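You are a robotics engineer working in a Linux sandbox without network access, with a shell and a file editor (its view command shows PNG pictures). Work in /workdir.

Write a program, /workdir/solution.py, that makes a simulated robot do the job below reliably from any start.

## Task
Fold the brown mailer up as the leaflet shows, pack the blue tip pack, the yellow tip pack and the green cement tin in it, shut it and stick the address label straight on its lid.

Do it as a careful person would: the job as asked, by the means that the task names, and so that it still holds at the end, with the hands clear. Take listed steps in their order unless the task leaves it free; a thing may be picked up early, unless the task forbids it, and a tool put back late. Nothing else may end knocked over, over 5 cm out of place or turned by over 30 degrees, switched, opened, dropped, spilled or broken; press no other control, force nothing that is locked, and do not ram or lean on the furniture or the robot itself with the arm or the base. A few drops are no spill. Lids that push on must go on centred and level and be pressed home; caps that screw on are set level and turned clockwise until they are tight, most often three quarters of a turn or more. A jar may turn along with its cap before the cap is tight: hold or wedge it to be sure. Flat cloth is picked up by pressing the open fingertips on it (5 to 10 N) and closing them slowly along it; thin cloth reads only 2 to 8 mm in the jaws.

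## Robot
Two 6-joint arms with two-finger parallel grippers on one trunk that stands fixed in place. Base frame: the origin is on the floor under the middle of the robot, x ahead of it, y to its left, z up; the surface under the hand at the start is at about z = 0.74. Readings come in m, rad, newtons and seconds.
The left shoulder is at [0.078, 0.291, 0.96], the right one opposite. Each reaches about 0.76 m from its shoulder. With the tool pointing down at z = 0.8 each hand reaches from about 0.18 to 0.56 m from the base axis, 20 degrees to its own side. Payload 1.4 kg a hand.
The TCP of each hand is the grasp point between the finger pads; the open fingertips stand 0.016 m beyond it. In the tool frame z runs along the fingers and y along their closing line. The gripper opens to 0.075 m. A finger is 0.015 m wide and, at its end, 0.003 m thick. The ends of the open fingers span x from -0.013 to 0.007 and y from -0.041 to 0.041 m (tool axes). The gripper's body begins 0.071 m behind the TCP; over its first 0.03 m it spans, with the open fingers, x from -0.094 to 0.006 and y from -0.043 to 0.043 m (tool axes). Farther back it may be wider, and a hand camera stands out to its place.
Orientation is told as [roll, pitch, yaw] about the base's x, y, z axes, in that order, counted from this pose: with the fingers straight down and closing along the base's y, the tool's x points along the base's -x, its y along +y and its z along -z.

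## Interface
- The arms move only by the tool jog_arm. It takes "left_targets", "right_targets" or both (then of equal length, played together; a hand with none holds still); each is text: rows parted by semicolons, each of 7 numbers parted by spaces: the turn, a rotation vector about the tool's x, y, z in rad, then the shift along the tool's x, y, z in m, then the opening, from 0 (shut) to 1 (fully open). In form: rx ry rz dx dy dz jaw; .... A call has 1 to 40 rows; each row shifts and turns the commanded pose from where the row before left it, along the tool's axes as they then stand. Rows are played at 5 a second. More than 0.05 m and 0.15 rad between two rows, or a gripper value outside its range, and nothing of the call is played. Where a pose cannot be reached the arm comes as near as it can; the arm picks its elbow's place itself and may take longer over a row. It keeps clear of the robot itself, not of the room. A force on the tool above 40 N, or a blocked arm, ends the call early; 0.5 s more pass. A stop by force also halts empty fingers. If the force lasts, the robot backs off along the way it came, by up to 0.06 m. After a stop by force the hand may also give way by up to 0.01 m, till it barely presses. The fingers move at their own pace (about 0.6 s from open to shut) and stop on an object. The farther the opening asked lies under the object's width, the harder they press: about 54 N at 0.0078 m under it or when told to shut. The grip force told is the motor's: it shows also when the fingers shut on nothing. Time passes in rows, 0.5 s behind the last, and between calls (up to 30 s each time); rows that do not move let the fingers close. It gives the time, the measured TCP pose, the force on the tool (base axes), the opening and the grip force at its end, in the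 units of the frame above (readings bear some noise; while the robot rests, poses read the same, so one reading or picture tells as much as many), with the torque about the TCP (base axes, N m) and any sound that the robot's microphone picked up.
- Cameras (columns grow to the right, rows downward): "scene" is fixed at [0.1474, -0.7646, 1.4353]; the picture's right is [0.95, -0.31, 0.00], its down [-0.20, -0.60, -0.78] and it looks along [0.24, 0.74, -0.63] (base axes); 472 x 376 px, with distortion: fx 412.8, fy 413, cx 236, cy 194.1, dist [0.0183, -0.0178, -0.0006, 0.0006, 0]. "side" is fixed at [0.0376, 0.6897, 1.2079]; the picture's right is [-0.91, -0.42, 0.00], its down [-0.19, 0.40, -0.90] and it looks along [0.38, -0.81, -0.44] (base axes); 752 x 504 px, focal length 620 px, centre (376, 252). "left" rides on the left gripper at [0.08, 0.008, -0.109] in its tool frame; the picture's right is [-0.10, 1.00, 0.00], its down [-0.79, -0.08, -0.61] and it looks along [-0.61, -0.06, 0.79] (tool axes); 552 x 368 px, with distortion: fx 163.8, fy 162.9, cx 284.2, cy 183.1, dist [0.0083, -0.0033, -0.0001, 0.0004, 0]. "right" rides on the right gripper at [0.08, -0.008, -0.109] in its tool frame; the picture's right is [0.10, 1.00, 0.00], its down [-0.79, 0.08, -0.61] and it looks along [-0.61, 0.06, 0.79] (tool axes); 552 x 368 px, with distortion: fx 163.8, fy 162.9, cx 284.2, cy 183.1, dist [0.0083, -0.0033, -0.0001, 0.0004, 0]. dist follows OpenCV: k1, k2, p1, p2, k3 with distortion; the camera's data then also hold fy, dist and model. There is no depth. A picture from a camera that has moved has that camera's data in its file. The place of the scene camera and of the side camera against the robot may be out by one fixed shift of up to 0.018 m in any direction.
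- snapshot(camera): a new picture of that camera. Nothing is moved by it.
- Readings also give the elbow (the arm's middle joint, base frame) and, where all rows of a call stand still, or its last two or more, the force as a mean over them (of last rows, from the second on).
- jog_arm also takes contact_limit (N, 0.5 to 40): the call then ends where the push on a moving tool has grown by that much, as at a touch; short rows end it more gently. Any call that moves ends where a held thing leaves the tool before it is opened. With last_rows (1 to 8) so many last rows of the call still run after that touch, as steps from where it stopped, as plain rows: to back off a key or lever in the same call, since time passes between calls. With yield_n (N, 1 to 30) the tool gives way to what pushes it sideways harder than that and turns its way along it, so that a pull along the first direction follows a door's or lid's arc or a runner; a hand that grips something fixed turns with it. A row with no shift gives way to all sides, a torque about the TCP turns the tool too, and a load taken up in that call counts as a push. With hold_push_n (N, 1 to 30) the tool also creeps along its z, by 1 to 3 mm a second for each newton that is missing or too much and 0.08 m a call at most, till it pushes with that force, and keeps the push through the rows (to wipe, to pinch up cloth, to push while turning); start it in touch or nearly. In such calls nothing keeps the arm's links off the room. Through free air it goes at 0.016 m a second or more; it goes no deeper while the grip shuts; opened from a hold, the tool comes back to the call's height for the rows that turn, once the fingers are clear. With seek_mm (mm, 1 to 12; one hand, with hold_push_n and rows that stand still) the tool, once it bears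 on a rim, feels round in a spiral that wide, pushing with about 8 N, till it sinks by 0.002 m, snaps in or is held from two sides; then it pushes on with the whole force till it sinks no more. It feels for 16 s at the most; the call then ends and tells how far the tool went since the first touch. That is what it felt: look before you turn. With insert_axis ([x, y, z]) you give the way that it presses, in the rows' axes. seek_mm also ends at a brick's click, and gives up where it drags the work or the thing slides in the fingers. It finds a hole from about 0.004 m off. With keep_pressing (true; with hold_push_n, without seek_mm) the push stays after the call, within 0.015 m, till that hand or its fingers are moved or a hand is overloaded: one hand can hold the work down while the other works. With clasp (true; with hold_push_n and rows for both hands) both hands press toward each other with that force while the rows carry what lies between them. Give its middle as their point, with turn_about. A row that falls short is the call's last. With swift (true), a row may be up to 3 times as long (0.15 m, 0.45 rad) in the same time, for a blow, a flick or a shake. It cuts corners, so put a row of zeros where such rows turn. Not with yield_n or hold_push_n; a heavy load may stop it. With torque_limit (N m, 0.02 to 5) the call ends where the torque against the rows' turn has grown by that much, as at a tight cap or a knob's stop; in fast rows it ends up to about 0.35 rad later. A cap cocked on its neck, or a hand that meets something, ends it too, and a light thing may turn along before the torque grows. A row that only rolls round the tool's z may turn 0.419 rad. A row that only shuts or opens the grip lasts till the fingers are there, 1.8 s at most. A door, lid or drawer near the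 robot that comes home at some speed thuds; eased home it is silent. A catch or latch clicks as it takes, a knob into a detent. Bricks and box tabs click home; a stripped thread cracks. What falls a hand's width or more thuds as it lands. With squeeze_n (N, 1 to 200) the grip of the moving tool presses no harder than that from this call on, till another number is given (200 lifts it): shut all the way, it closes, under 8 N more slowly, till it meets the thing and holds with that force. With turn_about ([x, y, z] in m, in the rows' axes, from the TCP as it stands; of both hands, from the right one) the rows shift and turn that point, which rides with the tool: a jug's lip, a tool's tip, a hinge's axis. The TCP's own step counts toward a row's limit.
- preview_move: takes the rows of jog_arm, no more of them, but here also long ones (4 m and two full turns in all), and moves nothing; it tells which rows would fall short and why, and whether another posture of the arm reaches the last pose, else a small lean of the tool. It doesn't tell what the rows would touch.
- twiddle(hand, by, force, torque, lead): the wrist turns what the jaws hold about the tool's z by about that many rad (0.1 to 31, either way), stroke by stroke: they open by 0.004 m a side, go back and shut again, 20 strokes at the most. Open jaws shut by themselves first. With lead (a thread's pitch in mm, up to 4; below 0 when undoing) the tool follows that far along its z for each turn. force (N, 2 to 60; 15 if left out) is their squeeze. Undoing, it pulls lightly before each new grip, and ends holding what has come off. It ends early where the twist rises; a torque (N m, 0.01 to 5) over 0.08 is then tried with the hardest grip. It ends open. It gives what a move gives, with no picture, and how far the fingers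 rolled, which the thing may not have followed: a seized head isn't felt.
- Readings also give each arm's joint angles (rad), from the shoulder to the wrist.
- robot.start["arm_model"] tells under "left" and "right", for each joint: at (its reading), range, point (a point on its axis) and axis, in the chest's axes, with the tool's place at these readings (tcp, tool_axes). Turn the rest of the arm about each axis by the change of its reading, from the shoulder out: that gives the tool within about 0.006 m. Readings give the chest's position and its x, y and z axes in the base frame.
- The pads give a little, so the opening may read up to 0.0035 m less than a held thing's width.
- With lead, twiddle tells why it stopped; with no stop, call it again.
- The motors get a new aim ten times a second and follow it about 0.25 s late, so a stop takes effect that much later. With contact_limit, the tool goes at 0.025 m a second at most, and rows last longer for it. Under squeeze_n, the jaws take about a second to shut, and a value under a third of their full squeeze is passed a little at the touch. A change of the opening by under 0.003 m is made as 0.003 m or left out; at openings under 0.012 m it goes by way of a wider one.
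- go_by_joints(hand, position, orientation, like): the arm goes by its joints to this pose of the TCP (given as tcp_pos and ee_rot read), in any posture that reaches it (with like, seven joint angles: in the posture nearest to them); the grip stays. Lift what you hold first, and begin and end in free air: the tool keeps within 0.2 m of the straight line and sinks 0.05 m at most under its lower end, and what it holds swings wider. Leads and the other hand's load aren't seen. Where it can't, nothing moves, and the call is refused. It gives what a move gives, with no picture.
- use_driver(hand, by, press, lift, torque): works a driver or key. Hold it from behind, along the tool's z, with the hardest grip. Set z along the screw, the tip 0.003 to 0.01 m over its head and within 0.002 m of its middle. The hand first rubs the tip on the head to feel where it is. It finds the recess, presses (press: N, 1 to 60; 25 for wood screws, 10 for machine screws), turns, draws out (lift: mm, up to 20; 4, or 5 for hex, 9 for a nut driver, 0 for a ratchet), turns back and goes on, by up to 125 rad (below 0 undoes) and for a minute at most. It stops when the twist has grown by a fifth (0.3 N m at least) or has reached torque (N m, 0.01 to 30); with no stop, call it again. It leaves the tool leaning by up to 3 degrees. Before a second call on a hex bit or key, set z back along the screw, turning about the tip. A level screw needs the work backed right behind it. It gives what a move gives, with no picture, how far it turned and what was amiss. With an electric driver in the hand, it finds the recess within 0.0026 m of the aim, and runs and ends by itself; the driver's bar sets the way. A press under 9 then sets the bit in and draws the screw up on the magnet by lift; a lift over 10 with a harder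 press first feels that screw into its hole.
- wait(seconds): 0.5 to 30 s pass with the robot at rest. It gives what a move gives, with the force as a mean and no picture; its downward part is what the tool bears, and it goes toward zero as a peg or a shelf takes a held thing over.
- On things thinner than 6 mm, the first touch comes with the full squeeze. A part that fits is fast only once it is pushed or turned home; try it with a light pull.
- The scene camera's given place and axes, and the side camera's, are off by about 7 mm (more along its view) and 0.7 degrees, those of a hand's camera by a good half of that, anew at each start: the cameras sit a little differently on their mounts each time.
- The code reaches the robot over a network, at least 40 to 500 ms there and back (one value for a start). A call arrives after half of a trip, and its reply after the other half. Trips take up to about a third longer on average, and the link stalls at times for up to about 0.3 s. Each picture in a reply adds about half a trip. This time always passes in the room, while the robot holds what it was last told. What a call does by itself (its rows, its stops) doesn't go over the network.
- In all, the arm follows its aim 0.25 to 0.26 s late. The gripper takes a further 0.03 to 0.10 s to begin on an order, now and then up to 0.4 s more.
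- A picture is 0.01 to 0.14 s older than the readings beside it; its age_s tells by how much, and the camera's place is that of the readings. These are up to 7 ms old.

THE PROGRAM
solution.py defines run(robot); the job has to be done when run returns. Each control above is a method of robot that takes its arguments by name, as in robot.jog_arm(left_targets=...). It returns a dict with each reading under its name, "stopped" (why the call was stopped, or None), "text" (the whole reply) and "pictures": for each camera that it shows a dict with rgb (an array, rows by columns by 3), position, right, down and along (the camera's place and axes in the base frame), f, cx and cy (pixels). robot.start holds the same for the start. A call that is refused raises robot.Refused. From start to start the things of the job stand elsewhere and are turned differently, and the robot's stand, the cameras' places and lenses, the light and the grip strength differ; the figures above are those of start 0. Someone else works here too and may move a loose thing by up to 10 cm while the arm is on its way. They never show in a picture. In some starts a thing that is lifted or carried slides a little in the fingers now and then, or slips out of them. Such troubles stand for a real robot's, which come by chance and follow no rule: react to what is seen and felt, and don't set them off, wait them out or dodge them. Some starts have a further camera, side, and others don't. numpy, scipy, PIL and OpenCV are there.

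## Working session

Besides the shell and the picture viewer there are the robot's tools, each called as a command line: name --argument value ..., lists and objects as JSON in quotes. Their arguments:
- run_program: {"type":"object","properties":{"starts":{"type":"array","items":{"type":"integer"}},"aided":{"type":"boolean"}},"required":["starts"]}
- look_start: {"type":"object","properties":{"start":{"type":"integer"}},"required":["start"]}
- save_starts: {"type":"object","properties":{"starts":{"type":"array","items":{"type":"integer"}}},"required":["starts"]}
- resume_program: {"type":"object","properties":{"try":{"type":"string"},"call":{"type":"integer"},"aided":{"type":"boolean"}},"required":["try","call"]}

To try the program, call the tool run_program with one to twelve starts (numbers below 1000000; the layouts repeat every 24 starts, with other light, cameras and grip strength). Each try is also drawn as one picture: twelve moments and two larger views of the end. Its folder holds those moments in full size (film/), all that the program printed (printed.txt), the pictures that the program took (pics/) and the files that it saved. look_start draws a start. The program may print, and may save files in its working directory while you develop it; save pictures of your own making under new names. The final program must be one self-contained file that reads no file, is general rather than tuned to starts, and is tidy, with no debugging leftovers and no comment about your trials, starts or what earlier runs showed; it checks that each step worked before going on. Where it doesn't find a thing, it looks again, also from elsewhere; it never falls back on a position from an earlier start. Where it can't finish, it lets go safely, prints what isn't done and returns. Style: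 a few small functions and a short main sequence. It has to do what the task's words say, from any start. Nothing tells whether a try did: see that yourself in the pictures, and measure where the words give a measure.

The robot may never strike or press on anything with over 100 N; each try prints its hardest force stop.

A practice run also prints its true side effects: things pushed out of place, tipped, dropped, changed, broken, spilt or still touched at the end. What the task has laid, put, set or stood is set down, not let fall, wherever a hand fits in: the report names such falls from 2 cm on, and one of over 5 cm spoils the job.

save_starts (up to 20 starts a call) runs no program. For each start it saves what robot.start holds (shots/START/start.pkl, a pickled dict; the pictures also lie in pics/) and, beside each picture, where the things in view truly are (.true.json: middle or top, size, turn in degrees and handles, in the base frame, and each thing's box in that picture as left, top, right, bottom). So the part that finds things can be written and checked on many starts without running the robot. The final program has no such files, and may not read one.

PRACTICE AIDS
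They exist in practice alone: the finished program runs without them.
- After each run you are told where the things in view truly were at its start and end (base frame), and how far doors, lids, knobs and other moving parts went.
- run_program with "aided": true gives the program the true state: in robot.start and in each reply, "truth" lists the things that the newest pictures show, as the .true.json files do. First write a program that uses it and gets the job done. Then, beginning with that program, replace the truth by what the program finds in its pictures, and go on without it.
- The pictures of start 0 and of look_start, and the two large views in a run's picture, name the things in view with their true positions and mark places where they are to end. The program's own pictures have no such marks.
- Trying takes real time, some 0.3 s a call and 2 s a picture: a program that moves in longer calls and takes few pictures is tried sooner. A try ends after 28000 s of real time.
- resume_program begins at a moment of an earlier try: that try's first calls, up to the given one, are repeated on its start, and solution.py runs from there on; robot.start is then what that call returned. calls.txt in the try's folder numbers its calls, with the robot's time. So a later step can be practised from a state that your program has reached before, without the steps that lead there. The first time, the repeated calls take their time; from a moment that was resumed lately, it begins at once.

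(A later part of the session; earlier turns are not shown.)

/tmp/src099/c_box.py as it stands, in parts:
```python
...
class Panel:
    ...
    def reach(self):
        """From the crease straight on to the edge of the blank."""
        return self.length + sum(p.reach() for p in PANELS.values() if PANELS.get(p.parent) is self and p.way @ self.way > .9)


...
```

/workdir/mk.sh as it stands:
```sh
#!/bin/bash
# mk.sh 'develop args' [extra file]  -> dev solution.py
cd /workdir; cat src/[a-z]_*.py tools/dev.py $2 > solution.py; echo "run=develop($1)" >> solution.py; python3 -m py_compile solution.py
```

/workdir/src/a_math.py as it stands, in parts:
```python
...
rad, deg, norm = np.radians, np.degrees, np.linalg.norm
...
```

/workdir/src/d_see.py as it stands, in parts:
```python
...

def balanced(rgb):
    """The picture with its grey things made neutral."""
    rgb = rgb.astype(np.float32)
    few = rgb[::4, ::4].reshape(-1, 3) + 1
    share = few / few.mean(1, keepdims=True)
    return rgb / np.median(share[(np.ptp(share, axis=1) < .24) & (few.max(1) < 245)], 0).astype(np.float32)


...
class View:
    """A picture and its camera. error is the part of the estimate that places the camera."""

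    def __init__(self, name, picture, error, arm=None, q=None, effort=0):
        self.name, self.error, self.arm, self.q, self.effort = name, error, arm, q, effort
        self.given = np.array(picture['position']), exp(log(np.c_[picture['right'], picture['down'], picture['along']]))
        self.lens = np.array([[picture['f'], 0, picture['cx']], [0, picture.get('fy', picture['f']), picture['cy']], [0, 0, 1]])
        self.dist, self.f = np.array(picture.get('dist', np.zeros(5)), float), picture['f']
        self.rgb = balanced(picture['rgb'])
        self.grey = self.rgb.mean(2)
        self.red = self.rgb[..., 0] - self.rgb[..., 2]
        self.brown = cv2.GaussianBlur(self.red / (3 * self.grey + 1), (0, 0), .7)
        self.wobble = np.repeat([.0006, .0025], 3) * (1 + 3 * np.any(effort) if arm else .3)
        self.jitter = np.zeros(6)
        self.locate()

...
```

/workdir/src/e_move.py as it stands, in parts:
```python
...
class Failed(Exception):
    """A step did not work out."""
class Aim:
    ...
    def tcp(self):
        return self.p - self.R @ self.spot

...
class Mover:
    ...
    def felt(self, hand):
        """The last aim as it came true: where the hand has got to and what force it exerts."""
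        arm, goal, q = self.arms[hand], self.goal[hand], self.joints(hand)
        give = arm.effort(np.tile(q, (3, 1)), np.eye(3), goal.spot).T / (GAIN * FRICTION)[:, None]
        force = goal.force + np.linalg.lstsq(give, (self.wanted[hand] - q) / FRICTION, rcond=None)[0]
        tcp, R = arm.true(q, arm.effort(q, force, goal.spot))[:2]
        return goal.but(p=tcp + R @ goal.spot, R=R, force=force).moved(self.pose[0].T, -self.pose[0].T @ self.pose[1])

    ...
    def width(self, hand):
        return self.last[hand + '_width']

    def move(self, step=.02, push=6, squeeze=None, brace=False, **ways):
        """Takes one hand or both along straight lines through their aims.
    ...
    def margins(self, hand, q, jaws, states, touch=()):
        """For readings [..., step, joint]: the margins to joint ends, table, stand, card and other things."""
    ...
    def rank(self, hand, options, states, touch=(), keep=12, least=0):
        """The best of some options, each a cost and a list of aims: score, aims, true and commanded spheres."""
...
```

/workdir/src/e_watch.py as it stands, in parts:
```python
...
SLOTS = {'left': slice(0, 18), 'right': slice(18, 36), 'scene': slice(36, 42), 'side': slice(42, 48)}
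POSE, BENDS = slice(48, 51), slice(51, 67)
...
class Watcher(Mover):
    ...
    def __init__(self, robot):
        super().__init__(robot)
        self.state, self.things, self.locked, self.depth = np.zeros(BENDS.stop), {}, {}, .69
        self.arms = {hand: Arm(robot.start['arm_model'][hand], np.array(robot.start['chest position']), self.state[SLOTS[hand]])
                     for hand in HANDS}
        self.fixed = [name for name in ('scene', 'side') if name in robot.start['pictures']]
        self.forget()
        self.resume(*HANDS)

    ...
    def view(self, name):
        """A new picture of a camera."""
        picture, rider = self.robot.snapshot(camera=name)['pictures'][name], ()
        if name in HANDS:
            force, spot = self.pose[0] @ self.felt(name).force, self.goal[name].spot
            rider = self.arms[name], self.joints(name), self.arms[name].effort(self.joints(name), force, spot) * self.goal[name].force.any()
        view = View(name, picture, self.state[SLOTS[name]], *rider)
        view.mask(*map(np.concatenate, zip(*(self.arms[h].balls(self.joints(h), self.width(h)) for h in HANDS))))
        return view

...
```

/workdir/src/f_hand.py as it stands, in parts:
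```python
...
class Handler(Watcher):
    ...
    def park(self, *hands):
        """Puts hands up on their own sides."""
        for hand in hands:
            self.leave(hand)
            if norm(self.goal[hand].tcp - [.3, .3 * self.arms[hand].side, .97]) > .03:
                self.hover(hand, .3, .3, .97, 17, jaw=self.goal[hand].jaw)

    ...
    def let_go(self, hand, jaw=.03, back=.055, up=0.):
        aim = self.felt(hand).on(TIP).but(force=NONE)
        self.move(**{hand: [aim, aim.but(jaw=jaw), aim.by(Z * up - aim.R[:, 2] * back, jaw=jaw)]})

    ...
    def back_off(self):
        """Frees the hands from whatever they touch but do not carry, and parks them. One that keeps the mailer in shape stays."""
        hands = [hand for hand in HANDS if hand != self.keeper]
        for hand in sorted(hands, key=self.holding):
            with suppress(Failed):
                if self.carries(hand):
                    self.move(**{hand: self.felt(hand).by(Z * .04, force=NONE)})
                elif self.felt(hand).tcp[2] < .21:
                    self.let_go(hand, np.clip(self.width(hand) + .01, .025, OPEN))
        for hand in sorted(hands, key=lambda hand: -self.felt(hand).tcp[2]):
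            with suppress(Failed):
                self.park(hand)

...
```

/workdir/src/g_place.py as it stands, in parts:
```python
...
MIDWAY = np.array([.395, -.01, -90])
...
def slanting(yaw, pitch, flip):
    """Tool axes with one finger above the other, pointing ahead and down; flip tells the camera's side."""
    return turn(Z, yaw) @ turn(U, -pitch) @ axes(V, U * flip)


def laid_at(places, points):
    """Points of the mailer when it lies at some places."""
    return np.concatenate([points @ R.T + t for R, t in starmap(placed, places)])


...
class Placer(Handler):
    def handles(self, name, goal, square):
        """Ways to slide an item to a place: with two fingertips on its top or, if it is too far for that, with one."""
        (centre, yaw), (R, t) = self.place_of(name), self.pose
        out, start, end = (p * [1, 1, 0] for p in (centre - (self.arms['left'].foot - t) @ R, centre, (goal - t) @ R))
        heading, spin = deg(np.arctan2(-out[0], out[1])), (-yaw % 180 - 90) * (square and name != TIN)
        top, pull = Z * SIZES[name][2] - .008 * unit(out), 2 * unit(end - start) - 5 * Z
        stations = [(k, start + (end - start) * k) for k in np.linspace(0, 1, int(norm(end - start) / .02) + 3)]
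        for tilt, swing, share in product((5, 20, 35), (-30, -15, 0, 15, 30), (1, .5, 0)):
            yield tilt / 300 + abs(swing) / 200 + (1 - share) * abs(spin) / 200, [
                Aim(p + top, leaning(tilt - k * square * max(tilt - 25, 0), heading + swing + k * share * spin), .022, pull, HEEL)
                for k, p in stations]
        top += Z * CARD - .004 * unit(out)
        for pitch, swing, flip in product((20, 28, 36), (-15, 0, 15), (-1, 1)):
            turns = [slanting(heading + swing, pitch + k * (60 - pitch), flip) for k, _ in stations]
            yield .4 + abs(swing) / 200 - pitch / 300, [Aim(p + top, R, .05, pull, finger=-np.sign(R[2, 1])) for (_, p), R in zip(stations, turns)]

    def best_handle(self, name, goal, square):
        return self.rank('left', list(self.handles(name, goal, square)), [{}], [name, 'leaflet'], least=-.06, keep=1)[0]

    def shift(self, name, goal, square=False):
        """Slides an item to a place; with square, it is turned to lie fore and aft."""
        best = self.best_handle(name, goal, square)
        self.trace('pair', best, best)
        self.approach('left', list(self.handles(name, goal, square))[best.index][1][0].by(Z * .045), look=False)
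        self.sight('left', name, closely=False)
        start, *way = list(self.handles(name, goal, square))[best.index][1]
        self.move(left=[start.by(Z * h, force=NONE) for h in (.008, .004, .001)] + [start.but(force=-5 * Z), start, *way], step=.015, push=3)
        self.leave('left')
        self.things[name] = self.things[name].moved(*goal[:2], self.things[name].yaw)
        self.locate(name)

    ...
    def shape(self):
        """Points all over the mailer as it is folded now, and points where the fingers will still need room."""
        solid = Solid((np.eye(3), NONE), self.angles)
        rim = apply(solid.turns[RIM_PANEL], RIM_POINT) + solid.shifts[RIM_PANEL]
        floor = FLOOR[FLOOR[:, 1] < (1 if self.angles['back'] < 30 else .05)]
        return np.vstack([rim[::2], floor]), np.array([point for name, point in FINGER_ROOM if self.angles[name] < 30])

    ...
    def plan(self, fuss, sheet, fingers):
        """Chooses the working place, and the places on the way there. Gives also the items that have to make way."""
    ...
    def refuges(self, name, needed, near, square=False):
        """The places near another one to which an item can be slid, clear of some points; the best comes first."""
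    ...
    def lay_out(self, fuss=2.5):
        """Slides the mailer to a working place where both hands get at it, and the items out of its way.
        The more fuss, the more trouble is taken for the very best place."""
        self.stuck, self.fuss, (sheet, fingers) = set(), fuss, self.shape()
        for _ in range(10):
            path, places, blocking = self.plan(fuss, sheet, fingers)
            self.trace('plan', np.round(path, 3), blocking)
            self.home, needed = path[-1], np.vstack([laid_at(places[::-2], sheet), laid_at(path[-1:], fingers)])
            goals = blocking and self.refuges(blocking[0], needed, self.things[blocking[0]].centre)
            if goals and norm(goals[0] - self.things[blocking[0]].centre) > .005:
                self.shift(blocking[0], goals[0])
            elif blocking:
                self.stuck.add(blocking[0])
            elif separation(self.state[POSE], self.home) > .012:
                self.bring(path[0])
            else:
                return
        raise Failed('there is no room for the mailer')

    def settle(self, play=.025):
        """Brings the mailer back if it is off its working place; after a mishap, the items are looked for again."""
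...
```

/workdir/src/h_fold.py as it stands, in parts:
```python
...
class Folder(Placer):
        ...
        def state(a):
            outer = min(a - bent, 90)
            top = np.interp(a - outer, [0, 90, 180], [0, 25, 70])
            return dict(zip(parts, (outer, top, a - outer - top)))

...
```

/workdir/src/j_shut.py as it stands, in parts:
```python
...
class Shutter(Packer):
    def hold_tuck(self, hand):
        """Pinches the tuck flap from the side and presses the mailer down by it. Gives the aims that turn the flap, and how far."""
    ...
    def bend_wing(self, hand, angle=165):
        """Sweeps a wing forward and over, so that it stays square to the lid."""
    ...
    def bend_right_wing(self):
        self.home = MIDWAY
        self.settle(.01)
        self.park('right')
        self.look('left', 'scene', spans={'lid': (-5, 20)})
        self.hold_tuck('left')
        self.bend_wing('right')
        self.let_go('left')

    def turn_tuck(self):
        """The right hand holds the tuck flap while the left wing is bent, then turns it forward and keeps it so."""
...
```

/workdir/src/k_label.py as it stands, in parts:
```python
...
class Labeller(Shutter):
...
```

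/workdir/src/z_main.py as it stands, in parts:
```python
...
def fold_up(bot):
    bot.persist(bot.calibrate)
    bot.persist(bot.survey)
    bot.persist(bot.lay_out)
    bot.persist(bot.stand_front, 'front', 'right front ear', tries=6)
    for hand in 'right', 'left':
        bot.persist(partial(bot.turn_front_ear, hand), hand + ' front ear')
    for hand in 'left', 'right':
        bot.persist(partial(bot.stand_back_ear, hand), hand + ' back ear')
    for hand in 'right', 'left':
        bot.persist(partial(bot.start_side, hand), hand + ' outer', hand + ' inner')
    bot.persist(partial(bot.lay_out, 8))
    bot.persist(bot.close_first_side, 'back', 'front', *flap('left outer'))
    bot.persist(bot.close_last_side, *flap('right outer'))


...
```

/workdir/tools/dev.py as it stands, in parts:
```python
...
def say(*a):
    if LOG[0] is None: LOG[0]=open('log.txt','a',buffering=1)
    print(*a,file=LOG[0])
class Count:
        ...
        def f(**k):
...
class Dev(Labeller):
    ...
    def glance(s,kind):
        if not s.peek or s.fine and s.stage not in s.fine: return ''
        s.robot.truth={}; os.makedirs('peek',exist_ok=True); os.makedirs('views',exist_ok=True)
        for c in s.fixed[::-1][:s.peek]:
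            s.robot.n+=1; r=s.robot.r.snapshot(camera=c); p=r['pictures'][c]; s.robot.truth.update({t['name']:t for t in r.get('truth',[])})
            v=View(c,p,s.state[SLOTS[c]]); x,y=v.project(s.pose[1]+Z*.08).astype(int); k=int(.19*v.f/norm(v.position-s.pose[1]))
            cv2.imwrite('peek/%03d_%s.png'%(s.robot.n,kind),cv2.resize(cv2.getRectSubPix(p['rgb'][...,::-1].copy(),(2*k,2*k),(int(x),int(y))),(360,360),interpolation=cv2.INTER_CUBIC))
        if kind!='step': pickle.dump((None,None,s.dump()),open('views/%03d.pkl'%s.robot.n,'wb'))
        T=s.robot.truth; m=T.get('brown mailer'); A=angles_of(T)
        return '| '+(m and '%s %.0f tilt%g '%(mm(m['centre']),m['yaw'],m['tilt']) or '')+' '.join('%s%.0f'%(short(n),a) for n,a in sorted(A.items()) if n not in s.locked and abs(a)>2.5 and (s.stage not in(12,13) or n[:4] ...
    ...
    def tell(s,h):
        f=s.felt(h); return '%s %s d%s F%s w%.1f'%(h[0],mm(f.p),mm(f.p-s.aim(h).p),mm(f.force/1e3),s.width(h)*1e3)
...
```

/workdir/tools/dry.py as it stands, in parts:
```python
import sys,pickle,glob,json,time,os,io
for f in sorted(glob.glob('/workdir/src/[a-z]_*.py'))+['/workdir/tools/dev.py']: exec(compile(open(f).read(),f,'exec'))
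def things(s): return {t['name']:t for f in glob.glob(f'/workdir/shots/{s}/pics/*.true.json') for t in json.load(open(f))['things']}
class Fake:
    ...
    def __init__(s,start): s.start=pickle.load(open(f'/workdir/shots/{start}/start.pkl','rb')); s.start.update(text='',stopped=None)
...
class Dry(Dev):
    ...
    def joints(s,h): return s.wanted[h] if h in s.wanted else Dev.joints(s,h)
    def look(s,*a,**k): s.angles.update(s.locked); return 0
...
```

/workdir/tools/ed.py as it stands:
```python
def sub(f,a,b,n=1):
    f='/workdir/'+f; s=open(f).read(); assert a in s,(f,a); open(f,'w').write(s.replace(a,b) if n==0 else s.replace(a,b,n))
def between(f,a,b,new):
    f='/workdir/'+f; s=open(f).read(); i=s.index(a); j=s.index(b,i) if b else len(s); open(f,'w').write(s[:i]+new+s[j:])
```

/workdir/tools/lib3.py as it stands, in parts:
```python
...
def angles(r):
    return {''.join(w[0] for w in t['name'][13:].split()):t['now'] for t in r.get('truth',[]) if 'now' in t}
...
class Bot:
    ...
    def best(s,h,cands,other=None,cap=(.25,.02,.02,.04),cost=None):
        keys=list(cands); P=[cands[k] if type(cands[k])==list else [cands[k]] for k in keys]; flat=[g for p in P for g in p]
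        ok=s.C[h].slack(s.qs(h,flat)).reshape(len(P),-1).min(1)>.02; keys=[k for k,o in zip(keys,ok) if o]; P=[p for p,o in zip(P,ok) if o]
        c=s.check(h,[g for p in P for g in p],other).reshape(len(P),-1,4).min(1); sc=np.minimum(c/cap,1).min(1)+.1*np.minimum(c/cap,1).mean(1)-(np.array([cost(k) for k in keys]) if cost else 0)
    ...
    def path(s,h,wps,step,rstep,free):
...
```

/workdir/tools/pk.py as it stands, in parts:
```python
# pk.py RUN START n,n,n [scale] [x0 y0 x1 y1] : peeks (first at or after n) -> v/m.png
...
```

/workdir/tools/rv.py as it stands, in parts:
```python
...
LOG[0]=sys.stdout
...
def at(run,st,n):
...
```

```bash
cd /workdir && cat > /tmp/e.py <<'E'
from ed import *
sub('src/d_see.py','''def balanced(rgb):
    """The picture with its grey things made neutral."""
    rgb = rgb.astype(np.float32)
    few = rgb[::4, ::4].reshape(-1, 3) + 1
    share = few / few.mean(1, keepdims=True)
    return rgb / np.median(share[(np.ptp(share, axis=1) < .24) & (few.max(1) < 245)], 0).astype(np.float32)
''','''def tints(rgb):
    """The colours of a sample of a picture's pixels, without their brightness."""
    few = rgb[::4, ::4].reshape(-1, 3) + 1.
    return (few / few.mean(1, keepdims=True))[few.max(1) < 245]


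def colour_cast(rgb):
    """The commonest tint of a picture that shows mostly the grey table."""
    counts, reds, blues = np.histogram2d(*tints(rgb).T[::2], np.arange(.5, 1.5, .01))
    i, j = np.unravel_index(cv2.GaussianBlur(counts, (0, 0), 2).argmax(), counts.shape)
    return np.array([reds[i], 3 - reds[i] - blues[j], blues[j]])


def balanced(rgb, cast):
    """The picture with its grey things made neutral."""
    found = tints(rgb)
    return (rgb / np.median([cast, *found[np.ptp(found / cast, axis=1) < .24]], 0)).astype(np.float32)
''')
sub('src/d_see.py','def __init__(self, name, picture, error, arm=None, q=None, effort=0):','def __init__(self, name, picture, cast, error, arm=None, q=None, effort=0):')
sub('src/d_see.py',"balanced(picture['rgb'])","balanced(picture['rgb'], cast)")
sub('src/e_watch.py',"self.state, self.things, self.locked, self.depth = np.zeros(BENDS.stop), {}, {}, .69","self.state, self.casts, self.things, self.locked, self.depth = np.zeros(BENDS.stop), {}, {}, {}, .69")
sub('src/e_watch.py',"view = View(name, picture, self.state[SLOTS[name]], *rider)","view = View(name, picture, self.casts.setdefault(name, colour_cast(picture['rgb'])), self.state[SLOTS[name]], *rider)")
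sub('src/f_hand.py',"elif self.felt(hand).tcp[2] < .21:","elif self.felt(hand).tcp[2] < .21 or self.width(hand) < .016:")
sub('src/j_shut.py',"""        self.home = MIDWAY
        self.settle(.01)
        self.park('right')
        self.look('left', 'scene', spans={'lid': (-5, 20)})
        self.hold_tuck('left')
        self.bend_wing('right')
        self.let_go('left')
""","""        self.home = MIDWAY
        self.settle(.01)
        self.park('right')
        self.look('left', 'scene', spans={'lid': (-5, 20)})
        if self.angles['right wing'] < 70:
            self.hold_tuck('left')
            self.bend_wing('right')
            self.let_go('left')
""")
sub('src/g_place.py',"turns = [slanting(heading + swing, pitch + k * (60 - pitch), flip) for k, _ in stations]","turns = [slanting(heading + swing, np.interp(norm(p - start), [0, max(norm(end - start), .25)], [pitch, 60]), flip) for _, p in stations]")
sub('src/z_main.py',"'right front ear', tries=6)","'right front ear', tries=9)")
s=open('tools/dev.py').read().replace("View(c,p,s.state","View(c,p,np.ones(3),s.state"); open('tools/dev.py','w').write(s)
E
PYTHONPATH=tools python3 /tmp/e.py; grep -n 'View(' src/* tools/dev.py tools/dry.py 2>/dev/null| cut -c1-150; cat src/i_pack.py; ./st.sh 140 126 11 14 | cut -c1-200; python3 /tmp/q.py 140 132 653 left,right,scene,side "b.angles['right wing']=86"
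```

```text
src/e_watch.py:56:        view = View(name, picture, self.casts.setdefault(name, colour_cast(picture['rgb'])), self.state[SLOTS[name]], *rider)
tools/dev.py:77:            v=View(c,p,np.ones(3),s.state[SLOTS[c]]); x,y=v.project(s.pose[1]+Z*.08).astype(int); k=int(.19*v.f/norm(v.position-s.pose
tools/dev.py:87:            v=View(c,p,np.ones(3),s.state[SLOTS[c]],*((s.arms[c],s.joints(c)) if c in HANDS else ())); w=s.felt(h).on(TIP).moved(*s.po


# ---------------------------------------------------------------- packing

def filling(name):
    """Spheres that fill an item, about its middle."""
    size = np.array(SIZES[name])
    return np.array([(*np.array([i, j, 0]) * (size / 2 - .009), .011) for i, j in product(np.linspace(-1, 1, 4), (-1, 0, 1))])


class Packer(Folder):
    def grips(self, name):
        """Ways to take an item off the table that fit the hand into the mailer too: the grip and its tilt."""
        centre, yaw = self.place_of(name)
        for heading, tilt in product(range(0, 360, 20) if name == TIN else (yaw - 90, yaw + 90), (22, 26, 30, 34, 38)):
            offset = np.interp(tilt, [20, 40], [-.022, .012]) * (name != TIN)
            yield Aim(centre * [1, 1, 0] + turn(Z, heading) @ V * offset + .007 * Z, leaning(tilt, heading), OPEN), tilt

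    def best_grip(self, name):
        """The index of the best of the grips, or None if there is no room for any."""
        options = [(abs(tilt - 30) / 100, [aim, aim.by(Z * .06)]) for aim, tilt in self.grips(name)]
        with suppress(Failed):
            best = self.rank('left', options, [{}], [name])[0]
            return best.index if best.grade > .3 else None

    def handy(self, name, goal):
        """Whether the hand could grip an item that lies fore and aft at a place."""
        item = self.things[name]
        self.things[name] = item.moved(*goal[:2], 0)
        choice, self.things[name] = self.best_grip(name), item
        return choice is not None

    def room_to_slide(self, name, goal, place):
        """How far the hand would stay clear of the mailer, if that stood at a place while an item is slid."""
        here, self.state[POSE] = self.state[POSE].copy(), place
        try:
            return min(self.best_handle(name, goal, True).margins[3], .015)
        finally:
            self.state[POSE] = here

    def fetch(self, name):
        """Slides an item to where the hand can grip it, beside the mailer. If the lid is in the way, the mailer makes way meanwhile."""
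        here, feeder = self.state[POSE].copy(), self.blocks()['feeder']
        beside = laid_at([here], np.linspace([-.13, -.08, 0], [-.13, .08, 0], 9))
        goals = self.refuges(name, beside, np.array([.39, here[1] + .22, TABLE]), True)[:40]
        goals = list(islice(filter(partial(self.handy, name), goals), 6))
        if not goals:
            raise Failed(f'there is no room to fetch the {name}')
        places = [here] + [here - V * d for d in (.03, .06, .09) if feeder.gaps(laid_at([here - V * d], self.shape()[0])).min() > .015]
        goal, place = max(product(goals, places), key=lambda way: self.room_to_slide(name, *way) - .05 * separation(here, way[1]))
        if place is not here:
            self.tow(place)
            self.park('right')
        self.shift(name, goal, True)
        self.look('left', 'scene')
        self.settle()
        self.park('right')

    def pick_up(self, name):
        """Takes an item off the table; if it is out of reach, it is slid closer first."""
        self.locate(name)
        for _ in range(3):
            if self.best_grip(name) is None:
                self.fetch(name)
        choice = self.best_grip(name)
        if choice is None:
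            raise Failed(f'there is no room to grip the {name}')
        self.approach('left', list(self.grips(name))[choice][0].by(Z * .05), look=False)
        yaw = self.things[name].yaw
        self.sight('left', name)
        self.things[name] = self.things[name]._replace(yaw=yaw + (self.things[name].yaw - yaw + 90) % 180 - 90)
        (grip, self.tilt), width = list(self.grips(name))[choice], SIZES[name][1]
        self.move(left=[grip.by(Z * .04), grip.by(Z * .01), grip] + [grip.but(jaw=width - .012)] * 4, step=.012, squeeze=12)
        self.grasped('left', width - .005, width + .003)
        (centre, yaw), load = self.place_of(name), filling(name)
        load[:, :3] = (load[:, :3] @ turn(Z, yaw).T + centre - grip.tcp) @ grip.R
        self.arms['left'].load, self.loads['left'] = load, Load(self.goal['left'], width - .005, width + .003)
        del self.things[name]
        self.move(left=self.aim('left').by(Z * .04))

    def pack(self, name, u, floor):
        """Takes an item off the table and sets it down in the mailer."""
        if self.carries('left') and separation(self.state[POSE], self.home) > .03:
            self.put_back()
        if not self.carries('left'):
            self.settle()
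            self.park('right')
            if name not in self.things and self.inside(name):
                return
            self.pick_up(name)
        width = SIZES[name][1]
        down = Aim([u, np.interp(self.tilt, [20, 40], [-.019, .015]), floor + .007], leaning(self.tilt), width - .012)
        above = down.but(p=[*down.p[:2], .105])
        self.approach('left', above.but(p=[-.2, down.p[1] - .03, .105]))
        self.move(left=[above.by(-V * .012), above.but(p=[*down.p[:2], .088])], step=.03)
        if self.look('left') > .012:
            raise Failed('the mailer has moved')
        self.grasped('left', width - .005, width + .003)
        self.move(left=[down.by(Z * .006), down.but(force=-2 * Z)], step=.008)
        self.trace('down', 'left')
        if self.felt('left').p[2] > down.p[2] + .02:
            self.move(left=above)
            raise Failed(f'the {name} has caught on the mailer')
        self.unload('left')
        free = down.but(jaw=width + .007)
        self.move(left=[down, free, free, above.but(jaw=free.jaw)], step=.015)
        if not self.inside(name):
            raise Failed(f'the {name} is not in the mailer')

    def inside(self, name):
        """Looks into the mailer from above, and tells whether an item's colour shows against the card's."""
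        self.watch('left', np.array([0, -.005, .02]), Z)
        self.look('left')
        view, (R, t) = self.view('left'), self.pose
        mouth = np.linspace(-.085, .085, 120)[:, None, None] * U + np.linspace(-.052, .052, 74)[:, None] * V + Z * .02
        red, green, blue = (sample(np.log(view.rgb[..., k] + 8), view.project(mouth @ R.T + t)) for k in range(3))
        green, blue = (tint - np.nanpercentile(tint, 30) for tint in (green - red, blue - red))
        area = {BLUE: (blue > .8) & (blue - green > .4), YELLOW: green - blue > .25, TIN: (green > .4) & (blue - green < .15)}[name].mean()
        self.trace('inside', name, area)
        return area > .025

    def pack_all(self):
        """Two items go side by side on the floor, the third on top of them."""
        along, waiting = self.pose[0][:, 0], list(ITEMS)
        self.home = self.state[POSE] - along * self.state[POSE][1] / along[1]
        for u, floor in (.034, CARD), (-.034, CARD), (0, .021):
            waiting.sort(key=lambda name: (self.best_grip(name) is None, self.things[name].centre[0]))
            self.persist(partial(self.pack, waiting.pop(0), u, floor), tries=5)
== 11 lay_out 8 call 296 t 508.5
  plan 0.395,-0.010,-90 gct
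  FAILED 296 the left hand cannot reach
  look 304 lrsS q0.90 n810 [439 -4] -88.0 err[0 -1] -0.2 
  look 308 lrsS q0.91 n819 [439 -4] -87.9 err[0 -1] -0.1 
  plan 0.395,-0.010,-90 gct
  FAILED 308 the left hand cannot reach
  look 312 lrsS q0.90 n831 [439 -4] -87.9 err[0 -1] -0.2 
  look 316 lrsS q0.90 n822 [439 -5] -87.9 err[0 -1] -0.1 
  plan 0.395,-0.010,-90 gct
  FAILED 316 the left hand cannot reach
  look 320 lrsS q0.89 n833 [439 -5] -87.9 err[0 -1] -0.1 
  look 324 lrsS q0.91 n829 [439 -4] -87.9 err[0 -1] -0.1 
  plan 0.395,-0.010,-90 gct
left 77 found 0.86 inside [0.16 0.18 0.34] outside [-0.01 -0.    0.  ]
right 170 found 0.85 inside [0.15 0.19 0.25] outside [-0.01  0.    0.02]
scene 120 found 0.80 inside [0.17 0.18 0.29] outside [-0.01 -0.    0.  ]
side 141 found 0.95 inside [0.14 0.16 0.2 ] outside [-0.15  0.    0.01]
```

```bash
cd /workdir && cat > /tmp/e.py <<'E'
from ed import *
sub('src/g_place.py','''    def best_handle(self, name, goal, square):
        return self.rank('left', list(self.handles(name, goal, square)), [{}], [name, 'leaflet'], least=-.06, keep=1)[0]
''','''    def best_handle(self, name, goal, square=False):
        """The best of these ways, or None if the hand cannot reach."""
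        with suppress(Failed):
            return self.rank('left', list(self.handles(name, goal, square)), [{}], [name, 'leaflet'], least=-.06, keep=1)[0]
''')
sub('src/g_place.py','''        best = self.best_handle(name, goal, square)
''','''        best = self.best_handle(name, goal, square)
        if not best:
            raise Failed(f'the {name} is out of reach')
''')
sub('src/g_place.py','''            goals = blocking and self.refuges(blocking[0], needed, self.things[blocking[0]].centre)
''','''            goals = self.refuges(blocking[0], needed, self.things[blocking[0]].centre)[:8] if blocking else []
            goals = [goal for goal in goals if self.best_handle(blocking[0], goal)]
''')
sub('src/i_pack.py','''        try:
            return min(self.best_handle(name, goal, True).margins[3], .015)
        finally:
            self.state[POSE] = here
''','''        best, self.state[POSE] = self.best_handle(name, goal, True), here
        return min(best.margins[3], .015) if best else -np.inf
''')
E
PYTHONPATH=tools python3 /tmp/e.py; cat > /tmp/t.py <<'E'
exec(open('/workdir/tools/rv.py').read())
b=at('140','126',301)
sheet,fingers=b.shape(); b.stuck=set()
t=time.time(); path,places,blocking=b.plan(8,sheet,fingers); print(path,blocking,time.time()-t)
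needed=np.vstack([laid_at(places[::-2], sheet), laid_at(path[-1:], fingers)])
goals=b.refuges(TIN,needed,b.things[TIN].centre)[:8]; print(b.things[TIN].centre)
for g in goals:
    t=time.time(); h=b.best_handle(TIN,g); print(g,h and (h.index,h.margins.round(3)),time.time()-t)
E
python3 /tmp/t.py; grep -n 'found gct\|plan\|^==' runs/140_start126/log.txt | head -30
```

```text
[array([  0.4 ,  -0.01, -90.  ])] ['green cement tin'] 2.660996437072754
[0.7  0.11 0.75]
[0.7  0.14 0.75] (np.int64(60), array([0.55, 0.03, 0.38, 0.01, 0.01])) 0.030755043029785156
[0.72 0.14 0.75] (np.int64(59), array([0.49, 0.03, 0.35, 0.01, 0.03])) 0.03020453453063965
[0.69 0.14 0.75] (np.int64(60), array([0.55, 0.03, 0.37, 0.01, 0.01])) 0.029879331588745117
[0.73 0.14 0.75] (np.int64(59), array([0.38, 0.03, 0.35, 0.01, 0.03])) 0.037413597106933594
[0.72 0.16 0.75] (np.int64(59), array([0.47, 0.03, 0.35, 0.01, 0.02])) 0.036247968673706055
[0.73 0.16 0.75] (np.int64(59), array([0.39, 0.03, 0.35, 0.01, 0.03])) 0.035254716873168945
[0.73 0.17 0.75] (np.int64(59), array([0.39, 0.03, 0.35, 0.01, 0.02])) 0.04322481155395508
[0.7  0.13 0.75] (np.int64(59), array([0.51, 0.03, 0.35, 0.01, 0.04])) 0.023673057556152344
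3:== 1 calibrate call 2 t 0.0
6:== 2 survey call 41 t 66.2
10:  found gct 0.42 [705 115] 0 err [0 -1] -29.3
11:== 3 lay_out call 53 t 66.2
12:  plan 0.435,-0.000,-90
17:  plan 0.435,-0.000,-90
22:  plan 0.435,-0.000,-90
23:== 4 stand_front call 79 t 115.8
45:== 5 turn_front_ear right call 132 t 216.7
52:== 6 turn_front_ear left call 144 t 247.5
59:== 7 stand_back_ear left call 156 t 277.0
73:== 8 stand_back_ear right call 192 t 337.0
87:== 9 start_side right call 228 t 398.2
101:== 10 start_side left call 261 t 450.2
117:== 11 lay_out 8 call 296 t 508.5
118:  plan 0.395,-0.010,-90 gct
122:  plan 0.395,-0.010,-90 gct
126:  plan 0.395,-0.010,-90 gct
130:  plan 0.395,-0.010,-90 gct
```

```bash
cd /workdir && ./mk.sh "source='140',stage=10,stop=16,peek=1,fine=tuple(range(12,23))" && echo ok
```

```text
ok
```

resume_program --try "140_start126" --call 296 --aided true

```text
start 126: the program ran to its end; ended at 865 s after 213 calls; force stops 0; side effects: none; picture: runs/141_start126/film.png
truly, at the start (base frame, m): brown mailer middle [0.435, -0.05, 0.741], turned -86.0 degrees; blue tip pack middle [0.344, 0.237, 0.749], turned 49.0 degrees; brown mailer inside top [0.439, -0.049, 0.743], turned -86.0 degrees; yellow tip pack middle [0.643, 0.233, 0.749], turned 103.0 degrees; green cement tin middle [0.71, 0.116, 0.748], turned 29.0 degrees; address label middle [0.552, -0.327, 0.815], turned -113.0 degrees; brown mailer right front ear middle [0.353, -0.177, 0.741], turned to -0.0 degrees (shut 90.0, open 0.0); brown mailer left front ear middle [0.335, 0.063, 0.741], turned to -0.0 degrees (shut 90.0, open 0.0); brown mailer front wall middle [0.343, -0.057, 0.741], turned to -0.0 degrees (shut 90.0, open 0.0); brown mailer left wall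 top middle [0.422, 0.125, 0.741], turned to 0.0 degrees (shut 90.0, open 0.0); brown mailer left inner wall middle [0.419, 0.164, 0.741], turned to 0.0 degrees (shut 90.0, open 0.0); brown mailer left outer wall middle [0.425, 0.085, 0.741], turned to -0.0 degrees (shut 90.0, open 0.0); brown mailer right outer wall middle [0.446, -0.184, 0.741], turned to -0.0 degrees (shut 90.0, open 0.0); brown mailer right wall top middle [0.449, -0.224, 0.741], turned to 0.0 degrees (shut 90.0, open 0.0); brown mailer right inner wall middle [0.452, -0.263, 0.741], turned to 0.0 degrees (shut 90.0, open 0.0); brown mailer left back ear middle [0.517, 0.077, 0.741], turned to 0.0 degrees (shut 90.0, open 0.0)
truly, at the end (base frame, m): brown mailer middle [0.41, -0.002, 0.741], turned -88.0 degrees; blue tip pack middle [0.412, -0.036, 0.752], turned 2.0 degrees; brown mailer inside top [0.414, -0.002, 0.743], turned -88.0 degrees; yellow tip pack middle [0.406, 0.027, 0.752], turned -177.0 degrees; green cement tin middle [0.411, 0.0, 0.769], turned 31.0 degrees; address label middle [0.552, -0.327, 0.815], turned -113.0 degrees; brown mailer lid middle [0.469, 0.0, 0.869], turned to -0.7 degrees (shut 90.0, open 0.0); brown mailer front wall middle [0.354, -0.004, 0.778], turned to 89.3 degrees (shut 90.0, open 0.0); brown mailer right wall top middle [0.413, -0.097, 0.815], turned to 82.1 degrees (shut 90.0, open 0.0); brown mailer back wall middle [0.467, -0.001, 0.778], turned to 89.3 degrees (shut 90.0, open 0.0); brown mailer left wall top middle [0.408, 0.093, 0.814], turned to 91.4 degrees (shut 90.0, open 0.0); brown mailer right inner wall middle [0.413, -0.093, 0.78], turned to 97.3 degrees (shut 90.0, open 0.0); brown mailer right outer wall middle [0.413, -0.101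, 0.778], turned to 89.7 degrees (shut 90.0, open 0.0); brown mailer tuck flap middle [0.471, 0.0, 0.957], turned to -0.0 degrees (shut 90.0, open 0.0); brown mailer left inner wall middle [0.408, 0.089, 0.778], turned to 88.0 degrees (shut 90.0, open 0.0); brown mailer right back ear middle [0.445, -0.096, 0.777], turned to 89.5 degrees (shut 90.0, open 0.0)
truly, parts that move: brown mailer right front ear turns from 90 (shut) to 0 (open) degrees: -0 at the start, -5.8 to 156.3 on the way, 89.5 at the end; brown mailer left front ear turns from 90 (shut) to 0 (open) degrees: -0 at the start, -5 to 156.4 on the way, 89.5 at the end; brown mailer front wall turns from 90 (shut) to 0 (open) degrees: -0 at the start, -0 to 137.7 on the way, 89.3 at the end; brown mailer left wall top turns from 90 (shut) to 0 (open) degrees: 0 at the start, -1.8 to 94.9 on the way, 91.4 at the end; brown mailer left inner wall turns from 90 (shut) to 0 (open) degrees: 0 at the start, 0 to 137.6 on the way, 88 at the end; brown mailer left outer wall turns from 90 (shut) to 0 (open) degrees: -0 at the start, -0 to 90.5 on the way, 89.6 at the end; brown mailer right outer wall turns from 90 (shut) to 0 (open) degrees: -0 at the start, -0 to 90.5 on the way, 89.7 at the end; brown mailer right wall top turns from 90 (shut) to 0 (open) degrees: 0 at the start, -3.4 to 84.6 on the way, 82.1 at the end
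```

```bash
cd /workdir && cat > /tmp/x.py <<'E'
def _move(s,*a,**k):
    try: return Labeller.move(s,*a,**k)
    finally:
        if s.stage==4 and 'right' in k and s.felt('right').p[2]<.03:
            lag=s.arms['right'].joints(*s.command['right'][:2])-s.joints('right'); f=s.felt('right')
            say('     mv',s.robot.n,s.tell('right'),'lag',lag.round(3),'z',f.R[:,2].round(2),'x',f.R[:,0].round(2),'q',s.joints('right').round(2))
Dev.move=_move
E
./mk.sh "source='140',stage=3,stop=4,tries=2,peek=1,fine=(4,),steps=(4,)" /tmp/x.py && echo ok
```

```text
ok
```

resume_program --try "140_start132" --call 66 --aided true

```text
start 132: the program ran to its end; ended at 195 s after 86 calls; force stops 0; side effects: parcel is still touched; picture: runs/142_start132/film.png
truly, at the start (base frame, m): brown mailer middle [0.434, -0.084, 0.741], turned -81.0 degrees; blue tip pack middle [0.406, 0.233, 0.749], turned 107.0 degrees; brown mailer inside top [0.437, -0.083, 0.743], turned -81.0 degrees; yellow tip pack middle [0.589, 0.238, 0.749], turned 104.0 degrees; green cement tin middle [0.498, 0.234, 0.748], turned -135.0 degrees; address label middle [0.57, -0.384, 0.815], turned -115.0 degrees; white dye bottle middle [0.385, -0.63, 0.782], turned -90.0 degrees; brown mailer right front ear middle [0.362, -0.217, 0.741], turned to -0.0 degrees (shut 90.0, open 0.0); brown mailer right inner wall middle [0.467, -0.295, 0.741], turned to 0.0 degrees (shut 90.0, open 0.0); brown mailer right wall top middle [0.461, -0.257, 0.741], turned to 0.0 degrees (shut 90.0, open 0.0); dauber brush middle [0.495, -0.63, 0.778], turned 90.0 degrees; brown mailer right outer wall middle [0.455, -0.217, 0.741], turned to -0.0 degrees (shut 90.0, open 0.0);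 brown polish tin middle [0.385, -0.72, 0.757], turned 90.0 degrees; label feeder middle [0.594, -0.395, 0.777], turned -115.0 degrees; brown mailer front wall middle [0.342, -0.098, 0.741], turned to -0.0 degrees (shut 90.0, open 0.0); black polish lid middle [0.495, -0.72, 0.747], turned 90.0 degrees
truly, at the end (base frame, m): brown mailer middle [0.422, -0.076, 0.741], turned -79.0 degrees; blue tip pack middle [0.406, 0.233, 0.749], turned 107.0 degrees; brown mailer inside top [0.426, -0.075, 0.743], turned -79.0 degrees; yellow tip pack middle [0.589, 0.238, 0.749], turned 104.0 degrees; green cement tin middle [0.498, 0.234, 0.748], turned -135.0 degrees; address label middle [0.57, -0.384, 0.815], turned -115.0 degrees; brown mailer left outer wall middle [0.395, 0.057, 0.742], turned to 0.2 degrees (shut 90.0, open 0.0); brown mailer right front ear middle [0.357, -0.21, 0.754], turned to 16.4 degrees (shut 90.0, open 0.0); brown mailer left front ear middle [0.309, 0.024, 0.747], turned to 0.0 degrees (shut 90.0, open 0.0); brown mailer right outer wall middle [0.448, -0.208, 0.741], turned to -0.0 degrees (shut 90.0, open 0.0); brown mailer front wall middle [0.331, -0.094, 0.747], turned to 8.2 degrees (shut 90.0, open 0.0); brown mailer left wall top middle [0.387, 0.096, 0.742], turned to 0.1 degrees (shut 90.0, open 0.0); brown mailer right wall top middle [0.456, -0.247, 0.742], turned to 0.0 degrees (shut 90.0, open 0.0); brown mailer left back ear middle [0.488, 0.06, 0.742], turned to 0.2 degrees (shut 90.0, open 0.0); brown mailer back wall middle [0.513, -0.057, 0.742], turned to 0.0 degrees (shut 90.0, open 0.0); brown mailer right inner wall middle [0.464, -0.285, 0.742], turned to -0.0 degrees (shut 90.0, open 0.0)
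truly, parts that move: brown mailer right front ear turns from 90 (shut) to 0 (open) degrees: -0 at the start, -0 to 39.6 on the way, 16.4 at the end; brown mailer right inner wall turns from 90 (shut) to 0 (open) degrees: 0 at the start, 0 to 0 on the way, -0 at the end; brown mailer right wall top turns from 90 (shut) to 0 (open) degrees: 0 at the start, 0 to 0.1 on the way, 0 at the end; brown mailer right outer wall turns from 90 (shut) to 0 (open) degrees: -0 at the start, -0 to -0 on the way, -0 at the end; brown mailer front wall turns from 90 (shut) to 0 (open) degrees: -0 at the start, -0 to 28 on the way, 8.2 at the end; brown mailer right back ear turns from 90 (shut) to 0 (open) degrees: 0 at the start, 0 to 0 on the way, 0 at the end; brown mailer left front ear turns from 90 (shut) to 0 (open) degrees: -0 at the start, -0 to -0 on the way, 0 at the end; brown mailer back wall turns from 90 (shut) to 0 (open) degrees: -0 at the start, -0 to -0 on the way, 0 at the end
Trying again, as the right hand missed its grip.
FAILED at stage 4 the right hand missed its grip
```

```bash
cd /workdir && cut -c1-250 runs/142_start132/log.txt | head -50; ls runs/142_start132/peek
```

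```text
== 4 stand_front call 66 t 89.9
  pair 0 52 0.89 [26 62 57 112] 1.01 [25 152 143 75] [56]
  look 69 l q0.90 n136 [402 -73] -81.0 err[0 -1] -0.1 
  look 72 r q0.98 n157 [402 -72] -80.9 err[-1 1] 0.1 
     mv 73 r [153 -84 -2] d[1 -1 -2] F[0 0 -2] w44.9 lag [-0.    0.01  0.01 -0.01 -0.01  0.  ] z [-0.08 -0.   -1.  ] x [ 0. -1.  0.] q [0.26 0.49 2.17 0.3  1.53 0.13]
  floor 73 r [153 -84 -2] d[1 -1 -2] F[0 0 -2] w44.9 | [418 -78 741] -81 tilt0 
     mv 75 r [147 -82 -2] d[-1 1 -1] F[-6 0 -10] w45.3 lag [ 0.02  0.03  0.01 -0.07 -0.12  0.02] z [-0.09  0.   -1.  ] x [-0.01 -1.   -0.  ] q [0.28 0.5  2.16 0.3  1.51 0.15]
  seated 75 r [147 -82 -2] d[-1 1 -1] F[-6 0 -10] w45.3 | [418 -78 741] -81 tilt0 
  pried 77 r [135 -82 34] d[0 1 0] F[-6 0 -2] w45.5 | [418 -78 741] -81 tilt0 rfe40
  look 82 lrs q0.96 n451 [403 -74] -81.0 err[0 -1] -0.0 rfe15(15)
  pair 7 37 0.21 [20 24 41 191] 0.41 [19 127 27 148] [54]
  look 85 l q0.98 n157 [404 -72] -80.7 err[2 1] 0.2 
  look 88 r q0.96 n141 [403 -73] -80.8 err[0 -1] 0.1 
     mv 89 r [126 -134 1] d[0 -2 1] F[1 5 -9] w29.9 lag [-0.01  0.02 -0.    0.01 -0.02 -0.  ] z [ 0.    0.5  -0.86] x [1. 0. 0.] q [ 0.77  0.14  2.93 -0.55  1.91 -1.01]
  floor 89 r [126 -134 1] d[0 -2 1] F[1 5 -9] w29.9 | [418 -78 741] -81 tilt0 rfe15
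     mv 91 r [110 -117 5] d[5 6 4] F[-4 5 -3] w30.1 lag [ 0.   -0.02 -0.03 -0.1  -0.05 -0.01] z [ 0.04  0.53 -0.85] x [ 1.   -0.02  0.03] q [ 0.83  0.2   2.83 -0.5   1.97 -0.95]
  wedged 91 r [110 -117 5] d[5 6 4] F[-4 5 -3] w30.1 | [420 -77 741] -80 tilt0 rfe19
     mv 93 r [113 -116 16] d[9 8 8] F[-2 6 -1] w30.4 lag [-0.   -0.01 -0.03 -0.12  0.01 -0.02] z [ 0.05  0.54 -0.84] x [ 1.   -0.03  0.04] q [ 0.83  0.13  2.83 -0.44  2.   -0.95]
   step 12 r [113 -116 16] d[9 8 8] F[-2 6 -1] w30.4 l [-70 -16 3] d[2 -2 0] F[0 -4 -25] w29.9 | [420 -77 741] -80 tilt0 FR11 rfe20
     mv 95 r [102 -107 28] d[-2 14 8] F[-1 4 -2] w29.9 lag [-0.01 -0.01 -0.01 -0.06 -0.   -0.02] z [ 0.01  0.55 -0.84] x [ 1.   -0.01 -0.  ] q [ 0.82  0.07  2.79 -0.38  1.96 -0.96]
   step 22 r [102 -107 28] d[-2 14 8] F[-1 4 -2] w29.9 l [-69 -16 3] d[2 -2 0] F[0 -4 -25] w29.9 | [420 -77 741] -80 tilt0 rfe17
   step 35 r [96 -106 37] d[-8 8 1] F[1 1 -3] w29.9 l [-69 -16 3] d[2 -2 0] F[0 -2 -25] w29.9 | [420 -77 741] -80 tilt0 rfe17
   step 50 r [104 -112 42] d[0 -11 -7] F[1 -1 1] w29.9 l [-70 -14 5] d[1 0 2] F[0 0 -25] w29.9 | [420 -77 741] -80 tilt0 rfe17
   step 67 r [102 -81 60] d[-2 3 -1] F[0 0 0] w29.9 l [-69 -14 5] d[2 0 2] F[0 0 -25] w29.9 | [420 -77 741] -80 tilt0 rfe17
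   step 85 r [104 -64 63] d[0 0 -3] F[0 -1 2] w29.9 l [-70 -14 4] d[2 0 1] F[0 0 -25] w29.9 | [420 -77 741] -80 tilt0 rfe17
  follow 85 r [104 -64 63] d[0 0 -3] F[0 -1 2] w29.9 | [420 -77 741] -80 tilt0 rfe17
  pinch 106 r [113 -47 61] d[-2 14 2] F[0 0 1] w0.0 | [420 -77 741] -80 tilt0 rfe17
  FAILED 107 the right hand missed its grip
  look 115 lrsS q0.98 n1132 [404 -73] -79.9 err[0 -1] 0.0 
  look 119 lrsS q0.97 n1132 [404 -73] -79.9 err[0 -1] -0.0 
  found btp 0.43 [389 238] 107 err [-1 -1] -0.1
  found ytp 0.43 [574 248] 101 err [1 4] -2.7
  found gct 0.27 [480 239] 0 err [-2 0] -45.1
  pair 7 37 0.21 [20 24 41 189] 0.41 [19 128 27 148] [54]
  look 130 l q0.99 n191 [404 -72] -79.9 err[0 -1] 0.0 
  look 133 r q0.97 n131 [404 -72] -79.9 err[0 -1] 0.0 
     mv 134 r [126 -134 1] d[0 -2 1] F[1 6 -10] w29.9 lag [-0.01  0.02  0.    0.01 -0.02 -0.01] z [ 0.    0.5  -0.86] x [1. 0. 0.] q [ 0.75  0.15  2.93 -0.56  1.89 -1.04]
  floor 134 r [126 -134 1] d[0 -2 1] F[1 6 -10] w29.9 | [420 -77 741] -80 tilt0 rfe17
     mv 136 r [113 -118 5] d[8 5 3] F[-5 0 3] w30.1 lag [ 0.02 -0.01 -0.03 -0.1  -0.05  0.  ] z [ 0.03  0.52 -0.85] x [ 1.   -0.02  0.03] q [ 0.8   0.19  2.84 -0.52  1.95 -1.  ]
  wedged 136 r [113 -118 5] d[8 5 3] F[-5 0 3] w30.1 | [421 -76 741] -79 tilt0 rfe19
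     mv 138 r [115 -114 16] d[11 10 8] F[-3 3 2] w30.4 lag [ 0.   -0.02 -0.03 -0.11 -0.   -0.01] z [ 0.06  0.54 -0.84] x [ 1.   -0.03  0.05] q [ 0.81  0.14  2.83 -0.47  1.99 -1.  ]
   step 12 r [115 -114 16] d[11 10 8] F[-3 3 2] w30.4 l [-69 -15 4] d[2 0 1] F[0 -5 -23] w29.9 | [422 -76 741] -79 tilt0 FR10 rfe19
     mv 140 r [113 -113 24] d[9 8 4] F[-3 1 3] w30.4 lag [ 0.   -0.03 -0.03 -0.1  -0.01 -0.01] z [ 0.05  0.53 -0.85] x [ 1.   -0.02  0.04] q [ 0.8   0.09  2.8  -0.38  1.97 -1.  ]
   step 22 r [113 -113 24] d[9 8 4] F[-3 1 3] w30.4 l [-67 -15 4] d[3 0 1] F[0 -5 -23] w29.9 | [422 -76 742] -79 tilt0 FR17 rfe22
   step 35 r [112 -108 38] d[8 5 3] F[-2 2 1] w30.4 l [-68 -14 4] d[2 0 1] F[0 -5 -23] w29.9 | [422 -76 742] -79 tilt0 FR28 rfe24
   step 50 r [95 -81 57] d[-9 21 8] F[0 -1 0] w29.9 l [-68 -15 4] d[2 0 1] F[0 -2 -24] w29.9 | [422 -76 741] -79 tilt0 FR8 rfe16
   step 67 r [103 -89 60] d[-1 -4 -1] F[0 1 -1] w29.9 l [-69 -14 5] d[1 1 2] F[0 0 -24] w29.9 | [422 -76 741] -79 tilt0 FR8 rfe16
   step 85 r [104 -64 66] d[0 0 -1] F[0 0 1] w29.9 l [-69 -14 5] d[1 1 2] F[0 0 -23] w29.9 | [422 -76 741] -79 tilt0 FR8 rfe16
  follow 85 r [104 -64 66] d[0 0 -1] F[0 0 1] w29.9 | [422 -76 741] -79 tilt0 FR8 rfe16
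  pinch 151 r [111 -47 62] d[-4 14 2] F[0 0 0] w0.0 | [422 -76 741] -79 tilt0 FR8 rfe16
074_floor.png
076_seated.png
078_pried.png
090_floor.png
092_wedged.png
094_step.png
096_step.png
098_step.png
100_step.png
102_step.png
104_step.png
105_follow.png
107_pinch.png
135_floor.png
137_wedged.png
139_step.png
141_step.png
143_step.png
145_step.png
147_step.png
149_step.png
150_follow.png
152_pinch.png
```

```bash
cd /workdir && python3 tools/pk.py 142 132 90,92,94,96,137,139,141,143 1.1
```

```text
(no output)
```

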